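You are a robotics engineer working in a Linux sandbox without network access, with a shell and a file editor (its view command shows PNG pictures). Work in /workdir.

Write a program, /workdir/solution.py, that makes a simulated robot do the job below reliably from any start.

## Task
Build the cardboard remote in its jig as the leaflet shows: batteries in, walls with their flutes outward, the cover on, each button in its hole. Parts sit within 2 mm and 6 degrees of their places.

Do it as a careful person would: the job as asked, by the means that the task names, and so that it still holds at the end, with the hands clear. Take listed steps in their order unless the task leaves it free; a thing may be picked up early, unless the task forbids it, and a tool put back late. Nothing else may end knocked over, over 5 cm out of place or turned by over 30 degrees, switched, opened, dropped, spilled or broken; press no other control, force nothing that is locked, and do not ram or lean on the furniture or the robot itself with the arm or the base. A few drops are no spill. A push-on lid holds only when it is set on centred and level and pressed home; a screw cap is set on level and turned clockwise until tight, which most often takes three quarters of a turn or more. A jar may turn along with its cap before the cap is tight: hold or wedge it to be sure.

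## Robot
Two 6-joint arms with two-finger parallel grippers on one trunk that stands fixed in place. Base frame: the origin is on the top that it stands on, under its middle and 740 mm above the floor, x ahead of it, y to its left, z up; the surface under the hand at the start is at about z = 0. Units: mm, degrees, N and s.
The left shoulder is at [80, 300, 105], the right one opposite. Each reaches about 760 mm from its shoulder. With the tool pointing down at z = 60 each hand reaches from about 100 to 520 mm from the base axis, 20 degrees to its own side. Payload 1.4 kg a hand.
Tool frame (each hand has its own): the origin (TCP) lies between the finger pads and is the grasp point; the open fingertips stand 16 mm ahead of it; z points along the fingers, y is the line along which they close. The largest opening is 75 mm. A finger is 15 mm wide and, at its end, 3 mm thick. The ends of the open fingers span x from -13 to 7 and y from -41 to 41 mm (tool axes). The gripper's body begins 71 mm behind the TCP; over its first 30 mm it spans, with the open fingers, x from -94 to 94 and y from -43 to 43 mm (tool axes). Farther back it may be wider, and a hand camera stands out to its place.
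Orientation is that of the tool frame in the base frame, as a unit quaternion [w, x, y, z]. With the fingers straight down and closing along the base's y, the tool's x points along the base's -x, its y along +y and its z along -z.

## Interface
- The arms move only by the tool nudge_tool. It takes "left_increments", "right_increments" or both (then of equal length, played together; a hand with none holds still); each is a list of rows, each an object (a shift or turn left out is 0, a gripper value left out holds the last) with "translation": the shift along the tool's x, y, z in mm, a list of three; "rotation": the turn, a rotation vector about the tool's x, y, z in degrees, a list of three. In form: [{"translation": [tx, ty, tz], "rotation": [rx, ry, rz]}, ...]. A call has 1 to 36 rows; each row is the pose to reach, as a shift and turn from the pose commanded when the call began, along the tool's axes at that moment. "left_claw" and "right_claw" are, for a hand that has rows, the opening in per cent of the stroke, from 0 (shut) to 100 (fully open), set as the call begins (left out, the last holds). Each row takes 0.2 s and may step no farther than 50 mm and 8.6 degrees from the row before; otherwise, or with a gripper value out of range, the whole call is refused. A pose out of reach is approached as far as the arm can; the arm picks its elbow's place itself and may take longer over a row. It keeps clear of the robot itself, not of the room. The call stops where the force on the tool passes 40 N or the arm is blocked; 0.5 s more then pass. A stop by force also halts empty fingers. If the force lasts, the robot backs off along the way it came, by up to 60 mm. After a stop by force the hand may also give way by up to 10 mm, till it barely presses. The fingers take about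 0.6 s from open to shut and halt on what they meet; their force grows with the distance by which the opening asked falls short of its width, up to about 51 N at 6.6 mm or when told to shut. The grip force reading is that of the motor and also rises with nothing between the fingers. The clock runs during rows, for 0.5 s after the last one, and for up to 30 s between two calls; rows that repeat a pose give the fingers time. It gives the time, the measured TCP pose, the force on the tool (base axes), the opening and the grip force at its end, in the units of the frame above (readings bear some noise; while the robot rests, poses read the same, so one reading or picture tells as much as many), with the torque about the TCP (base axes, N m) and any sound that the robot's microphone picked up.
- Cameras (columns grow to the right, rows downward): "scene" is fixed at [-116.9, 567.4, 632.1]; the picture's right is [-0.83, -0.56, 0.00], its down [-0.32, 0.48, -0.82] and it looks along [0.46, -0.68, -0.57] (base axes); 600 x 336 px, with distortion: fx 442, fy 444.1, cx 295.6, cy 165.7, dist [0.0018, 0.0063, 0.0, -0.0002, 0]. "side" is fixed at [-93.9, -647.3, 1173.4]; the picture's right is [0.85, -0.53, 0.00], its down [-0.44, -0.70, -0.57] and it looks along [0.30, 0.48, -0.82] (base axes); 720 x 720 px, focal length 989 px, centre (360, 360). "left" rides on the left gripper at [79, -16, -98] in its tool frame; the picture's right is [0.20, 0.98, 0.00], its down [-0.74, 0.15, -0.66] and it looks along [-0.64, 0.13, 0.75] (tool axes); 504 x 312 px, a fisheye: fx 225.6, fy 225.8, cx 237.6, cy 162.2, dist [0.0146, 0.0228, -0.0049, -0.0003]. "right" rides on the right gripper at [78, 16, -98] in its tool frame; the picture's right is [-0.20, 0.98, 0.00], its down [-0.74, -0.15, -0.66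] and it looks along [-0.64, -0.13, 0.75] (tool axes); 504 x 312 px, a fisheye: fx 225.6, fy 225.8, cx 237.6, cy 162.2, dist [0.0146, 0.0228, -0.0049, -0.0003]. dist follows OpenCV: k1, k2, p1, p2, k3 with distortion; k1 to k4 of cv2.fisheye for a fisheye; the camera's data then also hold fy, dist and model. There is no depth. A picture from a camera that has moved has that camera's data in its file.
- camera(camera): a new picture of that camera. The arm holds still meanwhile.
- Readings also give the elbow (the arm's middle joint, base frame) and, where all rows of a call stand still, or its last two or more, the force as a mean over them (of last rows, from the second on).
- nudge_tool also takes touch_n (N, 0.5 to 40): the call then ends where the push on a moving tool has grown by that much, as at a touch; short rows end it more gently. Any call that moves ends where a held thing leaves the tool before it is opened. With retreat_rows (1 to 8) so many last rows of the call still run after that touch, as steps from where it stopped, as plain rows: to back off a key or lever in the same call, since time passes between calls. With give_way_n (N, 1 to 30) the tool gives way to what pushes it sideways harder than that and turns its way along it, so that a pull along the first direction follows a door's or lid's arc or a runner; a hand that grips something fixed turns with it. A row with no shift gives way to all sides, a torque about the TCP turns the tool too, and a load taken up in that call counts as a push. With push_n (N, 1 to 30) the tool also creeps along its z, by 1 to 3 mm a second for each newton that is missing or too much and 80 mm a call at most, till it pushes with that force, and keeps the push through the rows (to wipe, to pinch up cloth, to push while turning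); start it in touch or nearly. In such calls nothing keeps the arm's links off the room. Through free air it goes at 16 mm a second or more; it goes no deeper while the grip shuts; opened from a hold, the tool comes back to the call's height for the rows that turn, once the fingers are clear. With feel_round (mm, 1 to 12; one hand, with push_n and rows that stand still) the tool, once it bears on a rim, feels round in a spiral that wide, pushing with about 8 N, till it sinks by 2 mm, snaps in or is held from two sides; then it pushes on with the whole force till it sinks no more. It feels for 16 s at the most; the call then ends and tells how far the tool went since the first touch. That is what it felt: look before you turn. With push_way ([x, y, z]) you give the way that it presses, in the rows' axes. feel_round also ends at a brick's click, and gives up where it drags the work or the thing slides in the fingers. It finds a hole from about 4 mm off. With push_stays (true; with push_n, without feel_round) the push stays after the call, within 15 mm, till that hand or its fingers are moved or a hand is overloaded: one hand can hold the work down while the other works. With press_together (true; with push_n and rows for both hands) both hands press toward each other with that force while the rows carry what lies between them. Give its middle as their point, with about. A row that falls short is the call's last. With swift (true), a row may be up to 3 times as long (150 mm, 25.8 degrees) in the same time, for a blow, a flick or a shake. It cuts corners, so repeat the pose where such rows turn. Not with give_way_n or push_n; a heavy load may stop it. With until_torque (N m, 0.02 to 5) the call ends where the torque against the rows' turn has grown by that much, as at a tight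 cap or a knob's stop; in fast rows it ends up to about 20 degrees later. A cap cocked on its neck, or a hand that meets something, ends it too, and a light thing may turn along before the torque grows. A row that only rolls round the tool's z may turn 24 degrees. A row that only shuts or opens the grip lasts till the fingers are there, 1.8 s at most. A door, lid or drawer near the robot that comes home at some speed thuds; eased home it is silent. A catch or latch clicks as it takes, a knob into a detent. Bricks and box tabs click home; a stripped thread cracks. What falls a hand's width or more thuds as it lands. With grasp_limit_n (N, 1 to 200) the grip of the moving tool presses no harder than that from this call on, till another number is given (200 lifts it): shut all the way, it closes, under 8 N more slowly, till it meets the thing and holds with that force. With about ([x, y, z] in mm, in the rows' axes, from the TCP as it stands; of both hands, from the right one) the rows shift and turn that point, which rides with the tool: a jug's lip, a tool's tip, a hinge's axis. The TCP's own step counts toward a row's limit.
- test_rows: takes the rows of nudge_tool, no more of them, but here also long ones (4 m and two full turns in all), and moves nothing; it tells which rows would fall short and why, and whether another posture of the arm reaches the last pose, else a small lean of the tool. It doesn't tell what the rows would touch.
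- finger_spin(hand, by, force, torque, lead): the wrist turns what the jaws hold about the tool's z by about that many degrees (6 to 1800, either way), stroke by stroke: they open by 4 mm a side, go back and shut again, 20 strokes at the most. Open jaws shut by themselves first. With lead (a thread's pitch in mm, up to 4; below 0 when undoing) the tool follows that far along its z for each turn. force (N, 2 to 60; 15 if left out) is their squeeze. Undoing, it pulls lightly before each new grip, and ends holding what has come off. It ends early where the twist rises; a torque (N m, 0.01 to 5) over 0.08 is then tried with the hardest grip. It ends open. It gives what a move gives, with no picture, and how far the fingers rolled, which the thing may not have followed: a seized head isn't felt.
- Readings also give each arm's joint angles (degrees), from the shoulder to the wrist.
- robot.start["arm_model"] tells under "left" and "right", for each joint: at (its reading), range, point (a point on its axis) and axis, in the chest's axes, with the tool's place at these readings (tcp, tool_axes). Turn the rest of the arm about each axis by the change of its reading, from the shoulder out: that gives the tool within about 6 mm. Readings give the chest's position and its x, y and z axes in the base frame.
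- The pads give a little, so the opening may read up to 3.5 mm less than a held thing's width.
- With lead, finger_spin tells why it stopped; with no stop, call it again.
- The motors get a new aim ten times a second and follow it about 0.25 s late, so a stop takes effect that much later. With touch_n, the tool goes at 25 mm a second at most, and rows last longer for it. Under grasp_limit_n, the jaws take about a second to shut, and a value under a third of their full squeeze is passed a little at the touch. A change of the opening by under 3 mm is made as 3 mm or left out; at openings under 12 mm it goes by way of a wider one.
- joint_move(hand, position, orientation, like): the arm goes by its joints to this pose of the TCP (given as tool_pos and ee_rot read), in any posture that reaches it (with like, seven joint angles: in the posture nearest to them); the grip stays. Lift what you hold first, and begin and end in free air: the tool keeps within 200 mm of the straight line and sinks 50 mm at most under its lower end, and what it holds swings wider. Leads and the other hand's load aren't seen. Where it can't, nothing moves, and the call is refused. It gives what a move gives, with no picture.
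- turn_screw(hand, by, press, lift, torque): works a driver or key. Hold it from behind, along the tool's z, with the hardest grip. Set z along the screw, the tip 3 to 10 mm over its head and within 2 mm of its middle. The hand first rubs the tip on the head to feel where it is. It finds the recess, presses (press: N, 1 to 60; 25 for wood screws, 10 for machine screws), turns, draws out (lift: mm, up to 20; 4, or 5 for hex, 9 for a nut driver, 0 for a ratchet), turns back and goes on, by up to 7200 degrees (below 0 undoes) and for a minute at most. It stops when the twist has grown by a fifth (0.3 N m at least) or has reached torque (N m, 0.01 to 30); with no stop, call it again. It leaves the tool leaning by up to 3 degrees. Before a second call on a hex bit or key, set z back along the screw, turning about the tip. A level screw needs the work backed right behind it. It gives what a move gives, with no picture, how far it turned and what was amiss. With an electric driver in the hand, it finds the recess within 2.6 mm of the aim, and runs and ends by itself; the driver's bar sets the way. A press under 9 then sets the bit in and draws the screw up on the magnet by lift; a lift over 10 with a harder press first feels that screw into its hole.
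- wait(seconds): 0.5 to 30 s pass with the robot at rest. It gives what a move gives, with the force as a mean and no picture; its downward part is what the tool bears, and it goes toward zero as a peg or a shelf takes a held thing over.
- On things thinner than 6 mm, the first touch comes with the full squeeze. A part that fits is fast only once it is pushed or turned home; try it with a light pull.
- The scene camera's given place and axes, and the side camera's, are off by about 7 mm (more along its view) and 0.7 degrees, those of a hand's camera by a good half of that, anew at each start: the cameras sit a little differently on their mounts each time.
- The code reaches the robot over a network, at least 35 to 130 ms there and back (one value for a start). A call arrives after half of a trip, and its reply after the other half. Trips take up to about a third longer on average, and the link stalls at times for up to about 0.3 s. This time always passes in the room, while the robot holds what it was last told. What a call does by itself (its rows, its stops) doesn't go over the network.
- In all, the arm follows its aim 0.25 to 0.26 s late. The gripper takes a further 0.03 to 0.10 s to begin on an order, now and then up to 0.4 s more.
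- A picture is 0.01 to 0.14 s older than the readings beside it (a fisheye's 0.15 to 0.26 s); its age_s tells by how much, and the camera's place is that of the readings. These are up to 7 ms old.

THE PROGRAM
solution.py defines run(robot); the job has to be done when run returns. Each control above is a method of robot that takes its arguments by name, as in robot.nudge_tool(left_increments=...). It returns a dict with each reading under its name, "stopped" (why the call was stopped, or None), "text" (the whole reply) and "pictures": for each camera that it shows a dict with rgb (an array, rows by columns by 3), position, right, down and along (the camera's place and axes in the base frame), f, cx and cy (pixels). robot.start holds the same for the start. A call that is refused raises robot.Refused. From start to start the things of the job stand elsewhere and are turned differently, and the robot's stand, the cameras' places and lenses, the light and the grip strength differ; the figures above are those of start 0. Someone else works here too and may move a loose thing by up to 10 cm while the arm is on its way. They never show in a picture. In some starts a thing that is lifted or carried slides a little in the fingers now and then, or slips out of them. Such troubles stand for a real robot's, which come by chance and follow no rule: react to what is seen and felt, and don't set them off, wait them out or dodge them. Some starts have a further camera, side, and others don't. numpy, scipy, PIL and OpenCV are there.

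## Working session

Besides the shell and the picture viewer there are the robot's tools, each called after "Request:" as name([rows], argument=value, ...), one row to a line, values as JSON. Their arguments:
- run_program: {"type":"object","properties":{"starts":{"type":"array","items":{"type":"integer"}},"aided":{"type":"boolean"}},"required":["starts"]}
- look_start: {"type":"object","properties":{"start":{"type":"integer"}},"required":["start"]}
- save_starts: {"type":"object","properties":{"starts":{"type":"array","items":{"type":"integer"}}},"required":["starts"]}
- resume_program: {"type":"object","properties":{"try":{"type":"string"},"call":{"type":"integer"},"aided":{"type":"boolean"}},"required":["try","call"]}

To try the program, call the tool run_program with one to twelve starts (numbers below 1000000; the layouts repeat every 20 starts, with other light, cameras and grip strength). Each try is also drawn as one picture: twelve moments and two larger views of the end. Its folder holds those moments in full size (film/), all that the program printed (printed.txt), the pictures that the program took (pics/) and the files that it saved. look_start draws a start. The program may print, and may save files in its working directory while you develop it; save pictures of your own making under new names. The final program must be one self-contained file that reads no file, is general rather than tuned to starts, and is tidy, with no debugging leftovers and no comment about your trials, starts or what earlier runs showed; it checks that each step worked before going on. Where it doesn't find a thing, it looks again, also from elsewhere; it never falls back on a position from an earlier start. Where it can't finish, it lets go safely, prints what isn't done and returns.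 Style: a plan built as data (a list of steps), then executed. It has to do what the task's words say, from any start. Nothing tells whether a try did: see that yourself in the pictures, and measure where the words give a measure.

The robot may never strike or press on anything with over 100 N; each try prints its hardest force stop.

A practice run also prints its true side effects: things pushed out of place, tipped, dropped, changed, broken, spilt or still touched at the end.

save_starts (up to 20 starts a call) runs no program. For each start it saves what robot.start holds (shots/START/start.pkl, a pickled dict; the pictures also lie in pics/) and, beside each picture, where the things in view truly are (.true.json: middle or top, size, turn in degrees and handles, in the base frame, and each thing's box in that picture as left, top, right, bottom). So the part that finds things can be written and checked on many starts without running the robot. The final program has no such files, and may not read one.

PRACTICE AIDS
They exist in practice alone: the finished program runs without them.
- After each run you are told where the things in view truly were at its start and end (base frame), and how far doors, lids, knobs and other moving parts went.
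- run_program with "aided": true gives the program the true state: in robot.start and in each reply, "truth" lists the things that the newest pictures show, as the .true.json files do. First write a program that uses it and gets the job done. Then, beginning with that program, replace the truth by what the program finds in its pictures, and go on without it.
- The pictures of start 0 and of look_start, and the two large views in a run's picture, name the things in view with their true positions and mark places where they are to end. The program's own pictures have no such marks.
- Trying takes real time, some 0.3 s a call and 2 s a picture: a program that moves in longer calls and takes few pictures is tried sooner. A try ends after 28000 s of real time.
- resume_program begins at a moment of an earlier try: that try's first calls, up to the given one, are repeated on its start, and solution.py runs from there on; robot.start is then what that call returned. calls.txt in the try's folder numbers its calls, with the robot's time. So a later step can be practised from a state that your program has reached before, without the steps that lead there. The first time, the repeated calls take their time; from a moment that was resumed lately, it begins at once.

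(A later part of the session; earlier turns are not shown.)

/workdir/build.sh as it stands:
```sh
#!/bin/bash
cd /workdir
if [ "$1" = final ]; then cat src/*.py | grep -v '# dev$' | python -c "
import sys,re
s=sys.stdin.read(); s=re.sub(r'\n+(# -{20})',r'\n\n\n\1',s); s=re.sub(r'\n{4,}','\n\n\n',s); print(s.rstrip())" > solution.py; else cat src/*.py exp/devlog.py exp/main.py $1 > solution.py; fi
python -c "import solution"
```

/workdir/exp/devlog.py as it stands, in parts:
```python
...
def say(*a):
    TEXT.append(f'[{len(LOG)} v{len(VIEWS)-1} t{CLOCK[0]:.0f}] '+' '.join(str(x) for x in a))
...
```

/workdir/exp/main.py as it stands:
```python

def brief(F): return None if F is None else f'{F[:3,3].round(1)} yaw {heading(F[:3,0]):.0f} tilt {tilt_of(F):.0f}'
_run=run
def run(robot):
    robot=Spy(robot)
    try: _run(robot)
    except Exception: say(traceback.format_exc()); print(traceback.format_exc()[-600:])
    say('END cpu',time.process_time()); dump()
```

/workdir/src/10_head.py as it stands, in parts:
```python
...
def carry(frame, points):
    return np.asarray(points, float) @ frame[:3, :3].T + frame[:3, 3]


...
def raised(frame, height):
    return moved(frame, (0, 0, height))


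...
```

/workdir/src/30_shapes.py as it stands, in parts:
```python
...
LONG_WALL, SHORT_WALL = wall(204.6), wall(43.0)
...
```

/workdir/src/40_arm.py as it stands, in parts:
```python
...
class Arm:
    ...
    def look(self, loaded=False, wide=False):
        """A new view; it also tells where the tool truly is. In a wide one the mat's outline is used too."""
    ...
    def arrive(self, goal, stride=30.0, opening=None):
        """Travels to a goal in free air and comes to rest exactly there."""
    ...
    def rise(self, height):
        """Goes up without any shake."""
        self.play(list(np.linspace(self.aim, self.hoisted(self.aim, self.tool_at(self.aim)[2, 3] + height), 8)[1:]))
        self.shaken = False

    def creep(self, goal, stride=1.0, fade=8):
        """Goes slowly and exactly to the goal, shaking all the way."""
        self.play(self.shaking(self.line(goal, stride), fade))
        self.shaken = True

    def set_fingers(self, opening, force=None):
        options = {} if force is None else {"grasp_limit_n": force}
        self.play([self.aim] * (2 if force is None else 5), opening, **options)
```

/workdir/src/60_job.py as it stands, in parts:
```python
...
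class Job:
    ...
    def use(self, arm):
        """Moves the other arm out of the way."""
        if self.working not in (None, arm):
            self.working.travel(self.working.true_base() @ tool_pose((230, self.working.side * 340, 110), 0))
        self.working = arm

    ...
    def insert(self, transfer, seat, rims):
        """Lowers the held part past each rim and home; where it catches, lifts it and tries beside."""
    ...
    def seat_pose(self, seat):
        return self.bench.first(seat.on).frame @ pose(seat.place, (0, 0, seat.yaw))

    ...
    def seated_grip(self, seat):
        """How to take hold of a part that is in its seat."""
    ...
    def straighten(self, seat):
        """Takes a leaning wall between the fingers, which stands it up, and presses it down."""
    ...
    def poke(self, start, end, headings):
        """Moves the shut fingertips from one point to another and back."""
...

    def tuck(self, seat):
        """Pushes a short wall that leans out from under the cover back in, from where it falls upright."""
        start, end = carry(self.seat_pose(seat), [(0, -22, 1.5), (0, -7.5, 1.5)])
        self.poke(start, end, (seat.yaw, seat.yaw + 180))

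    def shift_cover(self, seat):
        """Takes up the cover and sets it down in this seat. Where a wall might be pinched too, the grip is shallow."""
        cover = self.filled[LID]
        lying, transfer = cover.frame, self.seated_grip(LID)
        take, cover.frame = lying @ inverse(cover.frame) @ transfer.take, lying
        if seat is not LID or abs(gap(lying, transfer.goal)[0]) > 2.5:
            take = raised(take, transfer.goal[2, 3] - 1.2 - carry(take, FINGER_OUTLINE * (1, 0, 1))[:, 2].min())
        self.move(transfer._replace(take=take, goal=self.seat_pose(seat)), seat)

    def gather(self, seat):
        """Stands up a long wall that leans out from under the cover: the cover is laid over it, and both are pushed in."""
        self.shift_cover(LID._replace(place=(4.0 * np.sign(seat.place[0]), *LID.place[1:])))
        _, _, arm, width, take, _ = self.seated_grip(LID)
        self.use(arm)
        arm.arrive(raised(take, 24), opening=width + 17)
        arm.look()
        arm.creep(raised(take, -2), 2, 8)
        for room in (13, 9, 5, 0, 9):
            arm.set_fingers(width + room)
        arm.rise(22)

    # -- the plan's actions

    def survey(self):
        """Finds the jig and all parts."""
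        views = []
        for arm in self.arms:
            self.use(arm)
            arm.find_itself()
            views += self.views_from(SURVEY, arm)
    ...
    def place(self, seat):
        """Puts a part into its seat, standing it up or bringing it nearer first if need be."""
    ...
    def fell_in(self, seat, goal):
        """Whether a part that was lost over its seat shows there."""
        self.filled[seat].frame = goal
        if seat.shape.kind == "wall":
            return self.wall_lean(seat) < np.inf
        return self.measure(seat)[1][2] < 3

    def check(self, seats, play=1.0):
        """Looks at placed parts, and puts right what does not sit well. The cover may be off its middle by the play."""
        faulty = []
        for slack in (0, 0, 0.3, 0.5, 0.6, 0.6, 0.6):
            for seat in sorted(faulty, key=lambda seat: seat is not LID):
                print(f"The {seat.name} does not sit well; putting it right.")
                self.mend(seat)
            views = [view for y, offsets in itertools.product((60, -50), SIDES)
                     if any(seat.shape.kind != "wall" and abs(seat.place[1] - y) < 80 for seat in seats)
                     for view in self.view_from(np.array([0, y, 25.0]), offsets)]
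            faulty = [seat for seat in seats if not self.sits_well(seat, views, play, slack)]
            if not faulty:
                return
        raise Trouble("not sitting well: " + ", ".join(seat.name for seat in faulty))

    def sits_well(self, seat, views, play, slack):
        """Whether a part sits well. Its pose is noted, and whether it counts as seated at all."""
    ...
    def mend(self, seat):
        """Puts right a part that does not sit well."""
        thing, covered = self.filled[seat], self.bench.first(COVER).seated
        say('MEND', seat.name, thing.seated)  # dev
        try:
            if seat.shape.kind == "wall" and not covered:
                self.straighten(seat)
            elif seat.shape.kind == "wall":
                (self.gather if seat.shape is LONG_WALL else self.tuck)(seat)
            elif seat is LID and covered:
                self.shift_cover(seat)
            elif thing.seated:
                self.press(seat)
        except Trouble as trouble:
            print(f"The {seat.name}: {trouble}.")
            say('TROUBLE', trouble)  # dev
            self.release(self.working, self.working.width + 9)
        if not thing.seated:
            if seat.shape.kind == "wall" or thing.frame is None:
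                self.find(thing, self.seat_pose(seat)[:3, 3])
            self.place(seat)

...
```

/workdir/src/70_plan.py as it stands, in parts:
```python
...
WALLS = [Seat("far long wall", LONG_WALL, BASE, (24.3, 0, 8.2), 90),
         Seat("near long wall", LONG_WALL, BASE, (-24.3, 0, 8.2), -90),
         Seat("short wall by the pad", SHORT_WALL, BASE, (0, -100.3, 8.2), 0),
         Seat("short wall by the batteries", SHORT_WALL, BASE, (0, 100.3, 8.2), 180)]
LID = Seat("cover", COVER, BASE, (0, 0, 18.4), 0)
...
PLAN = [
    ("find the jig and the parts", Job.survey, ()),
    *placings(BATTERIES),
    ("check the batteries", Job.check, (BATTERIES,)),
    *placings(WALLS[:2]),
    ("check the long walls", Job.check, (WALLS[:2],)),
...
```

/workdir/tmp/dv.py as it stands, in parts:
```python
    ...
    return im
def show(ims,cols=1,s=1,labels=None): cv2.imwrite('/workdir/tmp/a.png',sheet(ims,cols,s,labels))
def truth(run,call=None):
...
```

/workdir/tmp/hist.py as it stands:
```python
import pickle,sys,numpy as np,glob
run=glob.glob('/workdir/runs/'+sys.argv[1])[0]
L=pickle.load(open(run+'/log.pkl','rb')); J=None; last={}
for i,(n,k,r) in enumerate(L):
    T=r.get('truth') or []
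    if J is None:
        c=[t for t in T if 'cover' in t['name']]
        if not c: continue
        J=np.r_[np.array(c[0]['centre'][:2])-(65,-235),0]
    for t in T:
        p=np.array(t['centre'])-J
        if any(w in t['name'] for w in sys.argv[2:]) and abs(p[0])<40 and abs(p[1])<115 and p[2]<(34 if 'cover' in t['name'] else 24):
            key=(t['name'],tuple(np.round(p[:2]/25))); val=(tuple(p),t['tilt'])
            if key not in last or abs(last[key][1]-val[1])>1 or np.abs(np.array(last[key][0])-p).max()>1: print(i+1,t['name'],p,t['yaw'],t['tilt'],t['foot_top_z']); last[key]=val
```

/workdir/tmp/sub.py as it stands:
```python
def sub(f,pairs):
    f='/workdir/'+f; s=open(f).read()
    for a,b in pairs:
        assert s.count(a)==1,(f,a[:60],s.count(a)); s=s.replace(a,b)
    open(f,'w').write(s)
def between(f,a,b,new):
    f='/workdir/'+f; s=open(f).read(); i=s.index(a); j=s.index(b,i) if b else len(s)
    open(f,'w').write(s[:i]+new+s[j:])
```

View /workdir/runs/024_start314/film.png

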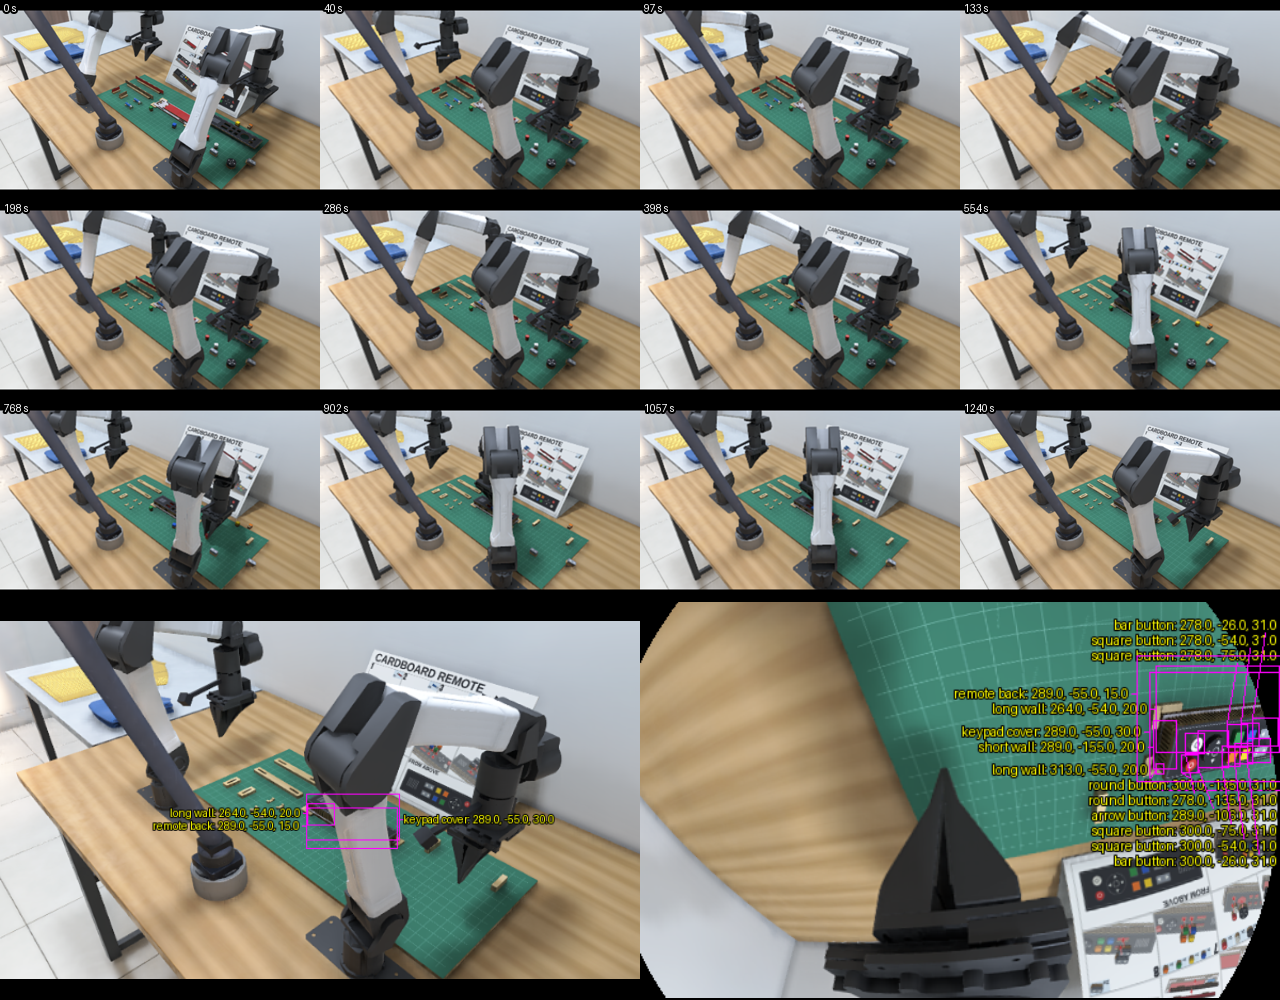

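```bash
cd /workdir && cat > tmp/pv.py <<'E'
import sys,glob,cv2,numpy as np
# pv.py RUN t0 t1 step cols scale : program's pictures between two times
R=glob.glob('/workdir/runs/'+sys.argv[1])[0]; t0,t1,step,cols=map(int,sys.argv[2:6]); sc=float(sys.argv[6])
C=[l.split() for l in open(R+'/calls.txt') if 'camera' in l]; P=sorted(p for p in glob.glob(R+'/pics/*.png') if '/000_' not in p)
P=P[-len(C):]; ims=[]
for c,p in [(c,p) for c,p in zip(C,P) if t0<=float(c[1])<=t1][::step]:
    im=cv2.resize(cv2.imread(p),None,fx=sc,fy=sc,interpolation=cv2.INTER_AREA); cv2.putText(im,f'{c[0]} {c[1]}s',(2,12),0,0.45,(0,255,255),1); ims.append(im)
while len(ims)%cols: ims.append(ims[0]*0)
cv2.imwrite('/workdir/tmp/a.png',np.vstack([np.hstack(ims[i:i+cols]) for i in range(0,len(ims),cols)])); print(len(C),len(P),len(ims))
E
cat > tmp/fin.py <<'E'
import sys,glob,cv2,numpy as np
ims=[]
for R in sorted(glob.glob('/workdir/runs/'+sys.argv[1]+'*')):
    im=cv2.imread(sorted(glob.glob(R+'/pics/*.png'))[-int(sys.argv[2])])[:, 60:450].copy(); cv2.putText(im,R[-3:],(2,14),0,0.55,(0,255,255),1); ims.append(im)
while len(ims)%4: ims.append(ims[0]*0)
cv2.imwrite('/workdir/tmp/b.png',np.vstack([np.hstack(ims[i:i+4]) for i in range(0,len(ims),4)]))
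E
python tmp/pv.py 024_start314 430 790 2 6 0.55; python tmp/fin.py 024 6
```

```text
225 225 36
```

View /workdir/tmp/a.png

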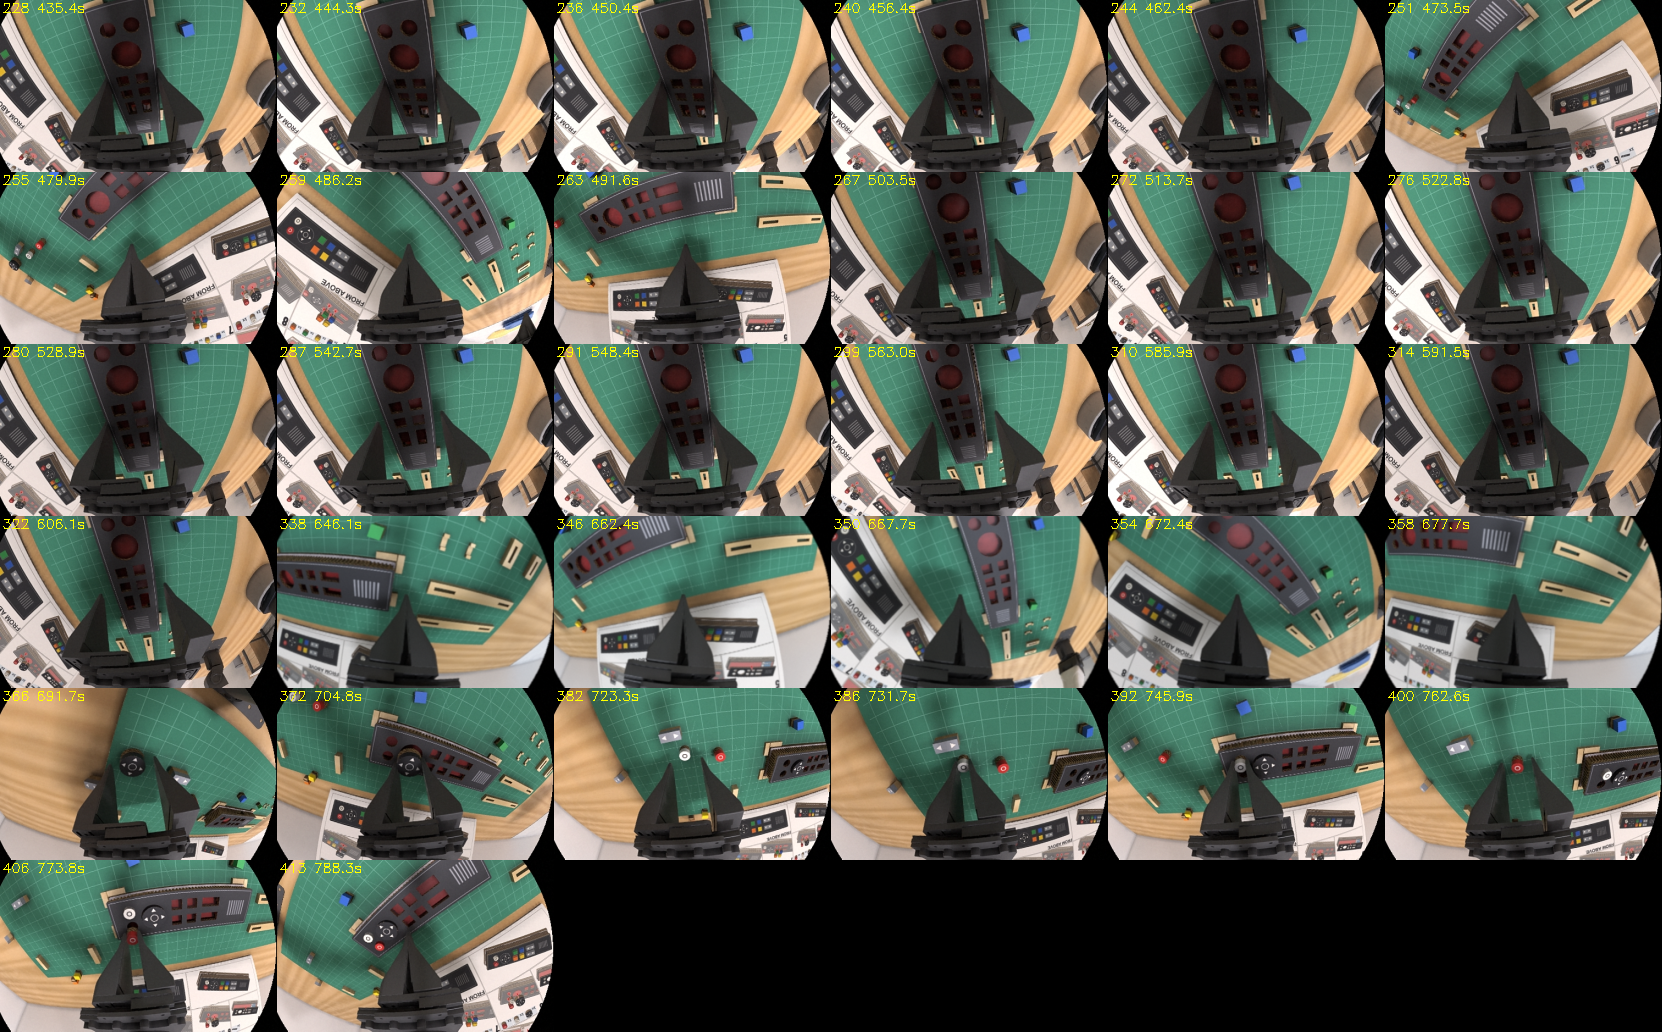

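View /workdir/tmp/b.png

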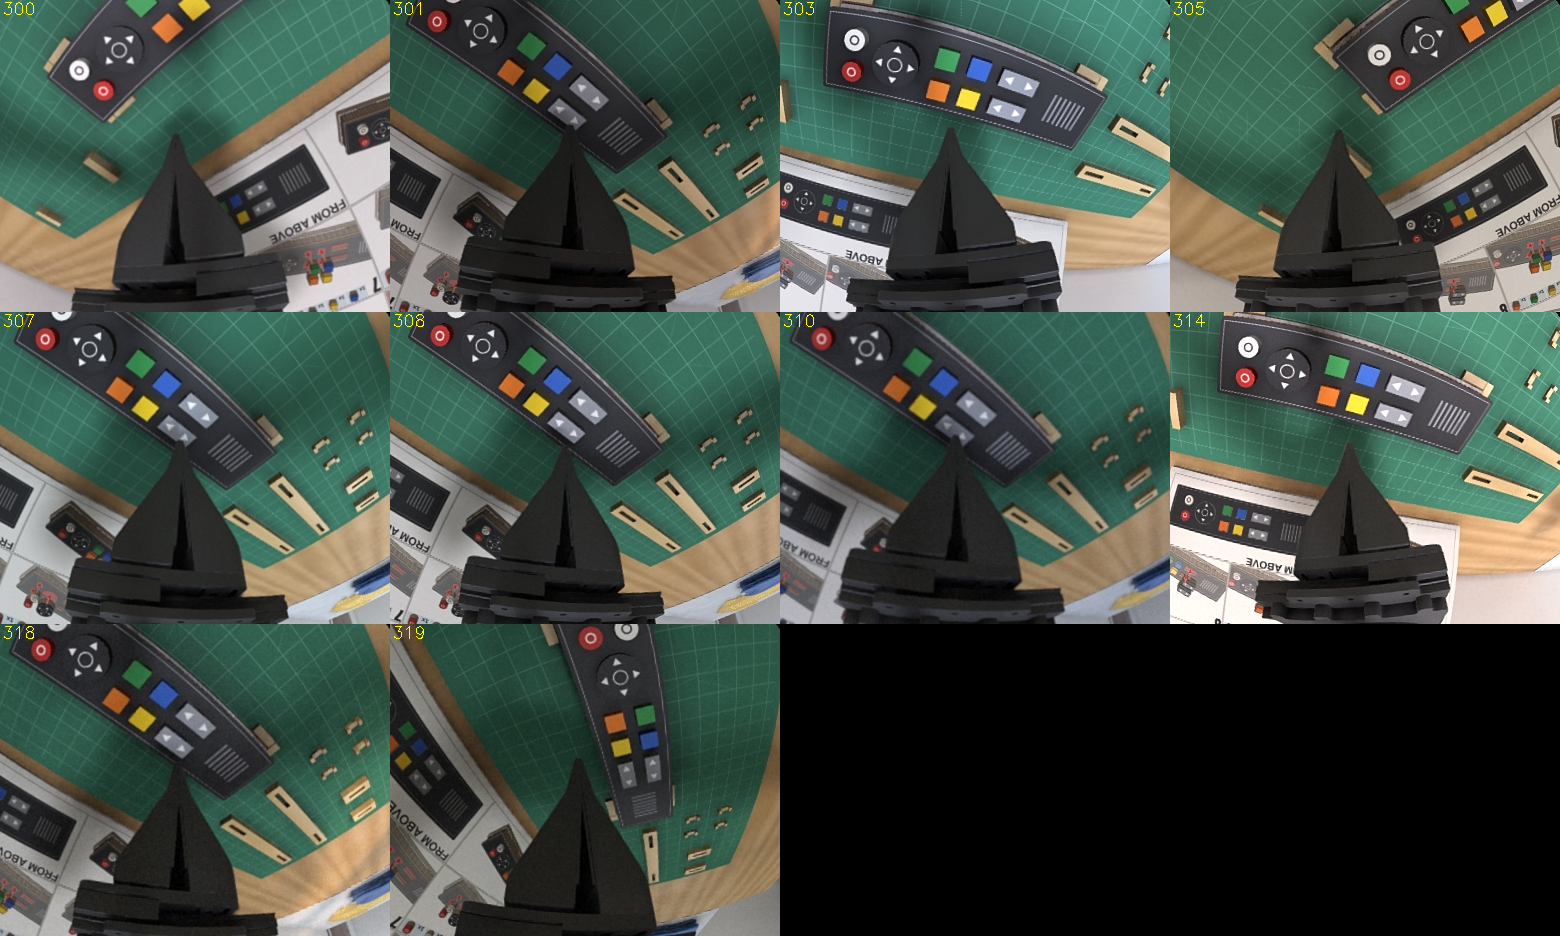

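```bash
cd /workdir; sed -n '226,252p' runs/024_start314/calls.txt | tr '\n' ';'; cat > solution.py <<'E'
def run(robot):
    for t in robot.camera(camera='right')['truth']:
        if 'cover' in t['name'] or 'wall' in t['name']: print(t['name'],t['centre'],t['yaw'],t['tilt'],t['foot_top_z'])
E
```

```text
226 427.9 s nudge_tool;227 435.3 s nudge_tool;228 435.4 s camera;229 441.1 s nudge_tool;230 441.1 s camera;231 444.2 s nudge_tool;232 444.3 s camera;233 446.9 s nudge_tool;234 447.0 s camera;235 450.3 s nudge_tool;236 450.4 s camera;237 453.3 s nudge_tool;238 453.4 s camera;239 456.3 s nudge_tool;240 456.4 s camera;241 459.3 s nudge_tool;242 459.4 s camera;243 462.3 s nudge_tool;244 462.4 s camera;245 463.5 s nudge_tool;246 464.7 s nudge_tool;247 466.7 s nudge_tool;248 471.4 s nudge_tool;249 471.5 s camera;250 473.4 s nudge_tool;251 473.5 s camera;252 476.6 s nudge_tool;
```

Request:
resume_program(try="024_start314", call=251, aided=true)

```text
start 314: the program ran to its end; ended at 474 s after 1 calls; force stops 0; side effects: none; picture: runs/025_start314/film.png
truly, at the start (base frame, mm): long wall middle [349.0, 180.0, 21.0], turned 90.0 degrees; long wall middle [284.0, 180.0, 21.0], turned -90.0 degrees; short wall middle [204.0, 195.0, 21.0], turned 0.0 degrees; short wall middle [204.0, 255.0, 21.0], turned -180.0 degrees; battery middle [224.0, 115.0, 16.0], turned -135.0 degrees; battery middle [176.0, 115.0, 16.0], turned -135.0 degrees; keypad cover middle [354.0, -290.0, 20.0], turned -90.0 degrees; round button middle [255.0, -248.0, 18.0], turned -16.0 degrees; round button middle [244.0, -295.0, 18.0], turned -15.0 degrees; arrow button middle [214.0, -375.0, 18.0], turned -90.0 degrees; square button middle [438.0, -317.0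, 7.0], turned 90.0 degrees; square button middle [226.0, 26.0, 18.0], turned -13.0 degrees; square button middle [403.0, -282.0, 18.0], turned 80.0 degrees; square button middle [217.0, -119.0, 18.0], turned 104.0 degrees; bar button middle [214.0, -307.0, 18.0], turned -90.0 degrees; bar button middle [267.0, -414.0, 15.0], turned 117.0 degrees
truly, at the end (base frame, mm): long wall middle [313.0, -55.0, 20.0], turned 90.0 degrees; long wall middle [264.0, -55.0, 20.0], turned -90.0 degrees; short wall middle [289.0, -156.0, 20.0], turned 0.0 degrees; short wall middle [289.0, 46.0, 20.0], turned 180.0 degrees; battery middle [279.0, 15.0, 20.0], turned -100.0 degrees; battery middle [299.0, 14.0, 20.0], turned 180.0 degrees; keypad cover middle [288.0, -58.0, 33.0], turned -89.0 degrees; round button middle [255.0, -248.0, 18.0], turned -16.0 degrees; round button middle [244.0, -295.0, 18.0], turned -15.0 degrees; arrow button middle [214.0, -375.0, 18.0], turned -90.0 degrees; square button middle [438.0, -317.0, 7.0], turned 90.0 degrees; square button middle [226.0, 26.0, 18.0], turned -13.0 degrees; square button middle [403.0, -282.0, 18.0], turned 80.0 degrees; square button middle [217.0, -119.0, 18.0], turned 104.0 degrees; bar button middle [214.0, -307.0, 18.0], turned -90.0 degrees; bar button middle [267.0, -414.0, 14.0], turned 117.0 degrees
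long wall [313.0, -55.0, 20.0] 90.0 2 [9.0, 31.0]
long wall [264.0, -55.0, 20.0] -90.0 0 [9.0, 31.0]
short wall [289.0, -156.0, 20.0] 0.0 9 [9.0, 31.0]
short wall [289.0, 46.0, 20.0] 180.0 0 [9.0, 31.0]
keypad cover [288.0, -58.0, 33.0] -89.0 4 [25.0, 41.0]
```

```bash
cd /workdir; python - <<'E'
import sys; sys.path.insert(0,'tmp')
from sub import *
between('src/60_job.py','    def tuck(self, seat):','    def shift_cover','')
between('src/60_job.py','    def gather(self, seat):',"    # -- the plan's actions",'''    def squeeze(self):
        """Pushes the cover and the long walls in from both sides."""
        _, _, arm, width, take, _ = self.seated_grip(LID)
        self.use(arm)
        arm.arrive(raised(take, 24), opening=width + 17)
        arm.look()
        arm.creep(raised(take, -2), 2, 8)
        for room in (13, 9, 5, 0, 9):
            arm.set_fingers(width + room)
        arm.rise(22)

    def tuck(self, seat):
        """Stands up a wall that leans out from under the cover: the cover is laid over it, and both are pushed in."""
        self.shift_cover(LID._replace(place=(*4.0 * np.sign(seat.place[:2]), LID.place[2])))
        if seat.shape is LONG_WALL:
            self.squeeze()
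        else:
            self.poke(*carry(self.seat_pose(seat), [(0, -22, 1.5), (0, -7.5, 1.5)]), (seat.yaw, seat.yaw + 180))
        self.filled[LID].frame = self.seat_pose(LID)

''')
sub('src/60_job.py',[('''            if seat.shape.kind == "wall" and not covered:
                self.straighten(seat)
            elif seat.shape.kind == "wall":
                (self.gather if seat.shape is LONG_WALL else self.tuck)(seat)
''','''            if seat.shape.kind == "wall":
                (self.tuck if covered else self.straighten)(seat)
'''),
('''            if not faulty:
                return
''','''            if not faulty:
                return
            if LID in faulty and not self.filled[LID].seated:
                faulty = [LID]  # a cover that lies askew hides the walls
''')])
E
cat > exp/e9.py <<'E'

MODES={(339,-5):2,(289,-55):3,(389,95):3,(389,-55):2,(389,45):1,(389,145):0}
_plan_run=_run
def _run(robot):
    c=[t['centre'] for t in robot.start['truth'] if 'cover' in t['name']][0]
    seat=WALLS[MODES[min(MODES,key=lambda j:np.hypot(j[0]+65-c[0],j[1]-235-c[1]))]]
    def tip(job):
        say('INJECT tip',seat.name); job.poke(*carry(job.seat_pose(seat),[(0,9,5),(0,-3,5)]),(seat.yaw,seat.yaw+180))
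    n=[s[0] for s in PLAN].index('check all walls')+1
    PLAN[n:]=[('tip',tip,()),*PLAN[n:n+2],PLAN[-1]]
    _plan_run(robot)
E
./build.sh exp/e9.py
```

```text
(no output)
```

Request:
run_program(starts=[249,254,241,240,259], aided=true)

```text
start 249: the program ran to its end; ended at 1785 s after 727 calls; force stops 0; side effects: none; picture: runs/026_start249/film.png
truly, at the start (base frame, mm): long wall middle [399.0, 230.0, 21.0], turned 90.0 degrees; long wall middle [334.0, 230.0, 21.0], turned -90.0 degrees; short wall middle [254.0, 245.0, 21.0], turned 0.0 degrees; short wall middle [254.0, 305.0, 21.0], turned 180.0 degrees; battery middle [274.0, 165.0, 16.0], turned -137.0 degrees; battery middle [226.0, 165.0, 16.0], turned -137.0 degrees; keypad cover middle [404.0, -240.0, 20.0], turned -90.0 degrees; round button middle [268.0, -92.0, 18.0], turned 26.0 degrees; round button middle [348.0, -353.0, 18.0], turned -100.0 degrees; arrow button middle [289.0, -323.0, 18.0], turned -113.0 degrees; square button middle [460.0, -230.0, 18.0], turned -156.0 degrees; square button middle [274.0, 33.0, 18.0], turned 94.0 degrees; square button middle [275.0, -247.0, 18.0], turned -169.0 degrees; square button middle [337.0, -324.0, 18.0], turned 177.0 degrees; bar button middle [269.0, -191.0, 18.0], turned 104.0 degrees; bar button middle [273.0, -11.0, 18.0], turned 19.0 degrees
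truly, at the end (base frame, mm): long wall middle [369.0, -6.0, 22.0], turned 93.0 degrees; long wall middle [320.0, -9.0, 22.0], turned -87.0 degrees; short wall middle [350.0, -108.0, 25.0], turned 3.0 degrees; short wall middle [339.0, 94.0, 20.0], turned -177.0 degrees; battery middle [331.0, 61.0, 21.0], turned 1.0 degrees; battery middle [351.0, 62.0, 21.0], turned -177.0 degrees; keypad cover middle [414.0, -232.0, 20.0], turned -91.0 degrees; round button middle [268.0, -92.0, 18.0], turned 26.0 degrees; round button middle [348.0, -353.0, 18.0], turned -100.0 degrees; arrow button middle [289.0, -323.0, 18.0], turned -113.0 degrees; square button middle [460.0, -230.0, 18.0], turned -156.0 degrees; square button middle [274.0, 33.0, 18.0], turned 94.0 degrees; square button middle [275.0, -247.0, 18.0], turned -169.0 degrees; square button middle [337.0, -324.0, 18.0], turned 177.0 degrees; bar button middle [269.0, -191.0, 18.0], turned 104.0 degrees; bar button middle [273.0, -11.0, 18.0], turned 19.0 degrees
The cover: it does not go in; looking again.
The cover: it does not go in; looking again.
The cover: it does not go in; looking again.
The cover: it does not go in; looking again.
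The cover: it does not go in; looking again.
The cover: it does not go in; looking again.
The cover: it does not go in; looking again.
The cover: it does not go in; looking again.
The cover: it does not go in; looking again.
Could not put in the cover: it could not be put in.
Not done: put in the cover; check the cover.

start 254: the program ran to its end; ended at 21 s after 19 calls; force stops 0; side effects: none; picture: runs/026_start254/film.png
truly, at the start (base frame, mm): long wall middle [349.0, 180.0, 21.0], turned 90.0 degrees; long wall middle [284.0, 180.0, 21.0], turned -90.0 degrees; short wall middle [204.0, 195.0, 21.0], turned 0.0 degrees; short wall middle [204.0, 255.0, 21.0], turned -180.0 degrees; battery middle [224.0, 115.0, 16.0], turned -135.0 degrees; battery middle [176.0, 115.0, 16.0], turned -135.0 degrees; keypad cover middle [354.0, -290.0, 20.0], turned -90.0 degrees; round button middle [255.0, -248.0, 18.0], turned -16.0 degrees; round button middle [244.0, -295.0, 18.0], turned -15.0 degrees; arrow button middle [214.0, -375.0, 18.0], turned -90.0 degrees; square button middle [438.0, -317.0, 7.0], turned 90.0 degrees; square button middle [226.0, 26.0, 18.0], turned -13.0 degrees; square button middle [403.0, -282.0, 18.0], turned 80.0 degrees; square button middle [217.0, -119.0, 18.0], turned 104.0 degrees; bar button middle [214.0, -307.0, 18.0], turned -90.0 degrees; bar button middle [267.0, -414.0, 15.0], turned 117.0 degrees
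truly, at the end (base frame, mm): long wall middle [349.0, 180.0, 21.0], turned 90.0 degrees; long wall middle [284.0, 180.0, 21.0], turned -90.0 degrees; short wall middle [204.0, 195.0, 21.0], turned 0.0 degrees; short wall middle [204.0, 255.0, 21.0], turned -180.0 degrees; battery middle [224.0, 115.0, 16.0], turned -135.0 degrees; battery middle [176.0, 115.0, 16.0], turned -135.0 degrees; keypad cover middle [354.0, -290.0, 20.0], turned -90.0 degrees; round button middle [255.0, -248.0, 18.0], turned -16.0 degrees; round button middle [244.0, -295.0, 18.0], turned -15.0 degrees; arrow button middle [214.0, -375.0, 18.0], turned -90.0 degrees; square button middle [438.0, -317.0, 7.0], turned 90.0 degrees; square button middle [226.0, 26.0, 18.0], turned -13.0 degrees; square button middle [403.0, -282.0, 18.0], turned 80.0 degrees; square button middle [217.0, -119.0, 18.0], turned 104.0 degrees; bar button middle [214.0, -307.0, 18.0], turned -90.0 degrees; bar button middle [267.0, -414.0, 15.0], turned 117.0 degrees
Could not find the jig and the parts: the right camera does not find the mat.
Not done: find the jig and the parts; put in the far battery; put in the near battery; check the batteries; put in the far long wall; put in the near long wall; check the long walls; put in the short wall by the pad; put in the short wall by the batteries; check all walls; tip; put in the cover; check the cover.

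start 241: the program ran to its end; ended at 524 s after 260 calls; force stops 0; side effects: none; picture: runs/026_start241/film.png
truly, at the start (base frame, mm): long wall middle [449.0, 330.0, 21.0], turned 90.0 degrees; long wall middle [384.0, 330.0, 21.0], turned -90.0 degrees; short wall middle [304.0, 345.0, 21.0], turned 0.0 degrees; short wall middle [304.0, 405.0, 21.0], turned -180.0 degrees; battery middle [324.0, 265.0, 16.0], turned -135.0 degrees; battery middle [276.0, 265.0, 16.0], turned -135.0 degrees; keypad cover middle [454.0, -140.0, 20.0], turned -90.0 degrees; round button middle [299.0, 20.0, 18.0], turned 68.0 degrees; round button middle [327.0, -131.0, 18.0], turned -114.0 degrees; arrow button middle [314.0, -225.0, 18.0], turned -90.0 degrees; square button middle [306.0, -15.0, 18.0], turned -67.0 degrees; square button middle [352.0, -240.0, 18.0], turned 136.0 degrees; square button middle [513.0, -133.0, 18.0], turned 13.0 degrees; square button middle [326.0, 197.0, 18.0], turned -113.0 degrees; bar button middle [380.0, -145.0, 18.0], turned 167.0 degrees; bar button middle [295.0, -92.0, 18.0], turned 75.0 degrees
truly, at the end (base frame, mm): long wall middle [413.0, 96.0, 20.0], turned 90.0 degrees; long wall middle [364.0, 96.0, 20.0], turned -90.0 degrees; short wall middle [388.0, -5.0, 20.0], turned 0.0 degrees; short wall middle [389.0, 196.0, 20.0], turned 180.0 degrees; battery middle [378.0, 166.0, 20.0], turned -100.0 degrees; battery middle [398.0, 166.0, 20.0], turned 0.0 degrees; keypad cover middle [389.0, 95.0, 30.0], turned -90.0 degrees; round button middle [299.0, 20.0, 18.0], turned 68.0 degrees; round button middle [327.0, -131.0, 18.0], turned -114.0 degrees; arrow button middle [314.0, -225.0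, 18.0], turned -90.0 degrees; square button middle [306.0, -15.0, 18.0], turned -67.0 degrees; square button middle [385.0, -194.0, 18.0], turned 118.0 degrees; square button middle [513.0, -133.0, 18.0], turned 13.0 degrees; square button middle [326.0, 197.0, 18.0], turned -113.0 degrees; bar button middle [380.0, -145.0, 18.0], turned 167.0 degrees; bar button middle [295.0, -92.0, 18.0], turned 75.0 degrees
The near battery does not sit well; putting it right.
The remote is built.

start 240: the program ran to its end; ended at 519 s after 252 calls; force stops 0; side effects: none; picture: runs/026_start240/film.png
truly, at the start (base frame, mm): long wall middle [449.0, 180.0, 21.0], turned 90.0 degrees; long wall middle [384.0, 180.0, 21.0], turned -90.0 degrees; short wall middle [304.0, 195.0, 21.0], turned 0.0 degrees; short wall middle [304.0, 255.0, 21.0], turned 180.0 degrees; battery middle [324.0, 115.0, 16.0], turned -135.0 degrees; battery middle [276.0, 115.0, 16.0], turned -135.0 degrees; keypad cover middle [454.0, -290.0, 20.0], turned -90.0 degrees; round button middle [329.0, -206.0, 18.0], turned -111.0 degrees; round button middle [301.0, -175.0, 18.0], turned 59.0 degrees; arrow button middle [323.0, -342.0, 18.0], turned -109.0 degrees; square button middle [304.0, 1.0, 18.0], turned 77.0 degrees; square button middle [295.0, -37.0, 18.0], turned 163.0 degrees; square button middle [335.0, -149.0, 18.0], turned -6.0 degrees; square button middle [517.0, -314.0, 18.0], turned -96.0 degrees; bar button middle [354.0, -276.0, 18.0], turned -18.0 degrees; bar button middle [379.0, -352.0, 18.0], turned -65.0 degrees
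truly, at the end (base frame, mm): long wall middle [414.0, -55.0, 20.0], turned 90.0 degrees; long wall middle [365.0, -56.0, 20.0], turned -90.0 degrees; short wall middle [390.0, -156.0, 20.0], turned 0.0 degrees; short wall middle [389.0, 45.0, 20.0], turned -180.0 degrees; battery middle [380.0, 13.0, 20.0], turned -101.0 degrees; battery middle [399.0, 13.0, 20.0], turned -101.0 degrees; keypad cover middle [389.0, -54.0, 30.0], turned -90.0 degrees; round button middle [329.0, -206.0, 18.0], turned -111.0 degrees; round button middle [301.0, -175.0, 18.0], turned 59.0 degrees; arrow button middle [323.0, -342.0, 18.0], turned -109.0 degrees; square button middle [304.0, 1.0, 18.0], turned 77.0 degrees; square button middle [295.0, -37.0, 18.0], turned 163.0 degrees; square button middle [335.0, -149.0, 18.0], turned -6.0 degrees; square button middle [517.0, -314.0, 18.0], turned -96.0 degrees; bar button middle [354.0, -276.0, 18.0], turned -18.0 degrees; bar button middle [379.0, -352.0, 18.0], turned -65.0 degrees
The remote is built.

start 259: the program ran to its end; ended at 465 s after 235 calls; force stops 0; side effects: none; picture: runs/026_start259/film.png
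truly, at the start (base frame, mm): long wall middle [449.0, 380.0, 21.0], turned 90.0 degrees; long wall middle [384.0, 380.0, 21.0], turned -90.0 degrees; short wall middle [304.0, 395.0, 21.0], turned 0.0 degrees; short wall middle [304.0, 455.0, 21.0], turned 180.0 degrees; battery middle [324.0, 315.0, 16.0], turned -134.0 degrees; battery middle [276.0, 315.0, 16.0], turned -134.0 degrees; keypad cover middle [454.0, -90.0, 20.0], turned -90.0 degrees; round button middle [326.0, 37.0, 18.0], turned 51.0 degrees; round button middle [369.0, -1.0, 18.0], turned 7.0 degrees; arrow button middle [353.0, -89.0, 18.0], turned 178.0 degrees; square button middle [397.0, -93.0, 18.0], turned 12.0 degrees; square button middle [320.0, 213.0, 18.0], turned 178.0 degrees; square button middle [360.0, -219.0, 7.0], turned -166.0 degrees; square button middle [366.0, -39.0, 18.0], turned -75.0 degrees; bar button middle [320.0, -10.0, 18.0], turned -70.0 degrees; bar button middle [304.0, 85.0, 18.0], turned -58.0 degrees
truly, at the end (base frame, mm): long wall middle [414.0, 145.0, 20.0], turned 90.0 degrees; long wall middle [365.0, 146.0, 20.0], turned -90.0 degrees; short wall middle [389.0, 45.0, 20.0], turned 0.0 degrees; short wall middle [390.0, 246.0, 20.0], turned 180.0 degrees; battery middle [379.0, 216.0, 20.0], turned 0.0 degrees; battery middle [399.0, 214.0, 20.0], turned -99.0 degrees; keypad cover middle [389.0, 145.0, 30.0], turned -90.0 degrees; round button middle [326.0, 37.0, 18.0], turned 51.0 degrees; round button middle [369.0, -1.0, 18.0], turned 7.0 degrees; arrow button middle [353.0, -89.0, 18.0], turned 178.0 degrees; square button middle [397.0, -93.0, 18.0], turned 13.0 degrees; square button middle [320.0, 213.0, 18.0], turned 178.0 degrees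; square button middle [360.0, -219.0, 7.0], turned -166.0 degrees; square button middle [366.0, -39.0, 18.0], turned -75.0 degrees; bar button middle [320.0, -10.0, 18.0], turned -70.0 degrees; bar button middle [304.0, 85.0, 18.0], turned -58.0 degrees
The remote is built.
```

```bash
cd /workdir; cut -c1-160 runs/026_start254/say.txt; for s in 249 241 240 259; do echo == $s; grep -h "INJECT\|MEND\|measure near batt" runs/026_start$s/say.txt | cut -c1-120; n=$(grep INJECT runs/026_start$s/say.txt | sed 's/\[\([0-9]*\).*/\1/'); python tmp/hist.py 026_start$s wall cover | awk -v n=$n '$1>=n' | head -8; done; grep -h mount runs/01[6-9]*/say.txt runs/02*/say.txt | awk '{print substr($(NF-1),1,4),$NF}' | sort | uniq -c | head -12 | tr '\n' ';'; python tmp/pv.py 026_start254 0 30 1 4 0.8
```

```text
[6 v-1 t4] mount [ 3.98 -0.07 16.27 -0.35  0.49  0.41] 0.312015503875969 True
[10 v-1 t8] mount [ 3.89  0.   16.24 -0.31  0.6   0.41] 0.32209302325581396 True
[14 v-1 t12] mount [ 4.31  0.7  17.13 -0.07  0.73  0.6 ] 0.2931893687707641 True
[18 v-1 t17] mount [ 3.76  0.51 16.26 -0.12  0.68  0.53] 0.29457364341085274 True
[19 v-1 t20] END cpu 2.943020879
== 249
[99 v32 t186] measure near battery [0.94 0.2  0.04 0.08 0.   0.16] 0.69
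[198 v67 t394] INJECT tip short wall by the pad
203 long wall [24.  0. 22.] 90.0 2 [10.0, 33.0]
203 long wall [-25.   0.  20.] -90.0 2 [9.0, 31.0]
203 short wall [   0. -103.   21.] 1.0 25 [10.0, 33.0]
203 short wall [ -1. 100.  21.] -180.0 2 [9.0, 32.0]
205 short wall [ -2. 102.  23.] -178.0 6 [10.0, 36.0]
206 long wall [28. -3. 22.] 92.0 2 [9.0, 36.0]
206 long wall [-20.  -6.  22.] -88.0 2 [9.0, 36.0]
206 short wall [  0. 100.  21.] -176.0 30 [10.0, 33.0]
== 241
[98 v31 t177] measure near battery [ 0.21  1.91  0.02 -0.51  0.01 -0.16] 0.75
[98 v31 t177] MEND near battery False
[119 v39 t222] measure near battery [ 0.88  0.42  0.46 -0.88  0.01 -0.81] 0.77
[213 v75 t427] INJECT tip short wall by the batteries
217 short wall [  0. 103.  20.] -180.0 23 [9.0, 31.0]
218 short wall [  0. 101.  20.] -180.0 0 [9.0, 31.0]
230 keypad cover [-1.  0. 31.] -90.0 0 [26.0, 36.0]
== 240
[90 v31 t176] measure near battery [ 0.48 -0.88  0.05  0.14  0.01 -0.26] 0.75
[196 v67 t412] INJECT tip short wall by the pad
200 short wall [   1. -103.   20.] 0.0 22 [9.0, 31.0]
201 short wall [   1. -101.   20.] 0.0 0 [9.0, 31.0]
214 keypad cover [ 0.  0. 31.] -90.0 1 [26.0, 36.0]
218 long wall [-24.  -1.  20.] -90.0 1 [9.0, 31.0]
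220 short wall [  1. 100.  20.] 180.0 3 [9.0, 31.0]
222 short wall [  0. 100.  20.] -180.0 0 [9.0, 31.0]
230 short wall [  0. 100.  20.] -180.0 2 [9.0, 31.0]
== 259
[96 v31 t173] measure near battery [-0.49  1.28  0.61 -0.33  0.01  0.19] 0.77
[181 v63 t360] INJECT tip far long wall
185 long wall [28.  0. 20.] 90.0 24 [9.0, 31.0]
186 long wall [25.  0. 20.] 90.0 0 [9.0, 31.0]
198 long wall [-24.   1.  20.] -90.0 2 [9.0, 31.0]
198 keypad cover [ 0.  1. 31.] -90.0 0 [27.0, 36.0]
200 long wall [-24.   1.  20.] -90.0 0 [9.0, 31.0]
206 long wall [-24.   1.  20.] -90.0 3 [9.0, 31.0]
208 long wall [-24.   1.  20.] -90.0 0 [9.0, 31.0]
208 short wall [   0. -100.   20.] 0.0 4 [9.0, 31.0]
      2 0.29 True;      1 0.31 True;      1 0.32 True;      1 0.59 True;      1 0.75 True;      1 0.76 True;      1 0.77 True;      2 0.78 True;      3 0.79 True;      2 0.80 True;      2 0.81 True;      1 0.83 True;9 9 12
```

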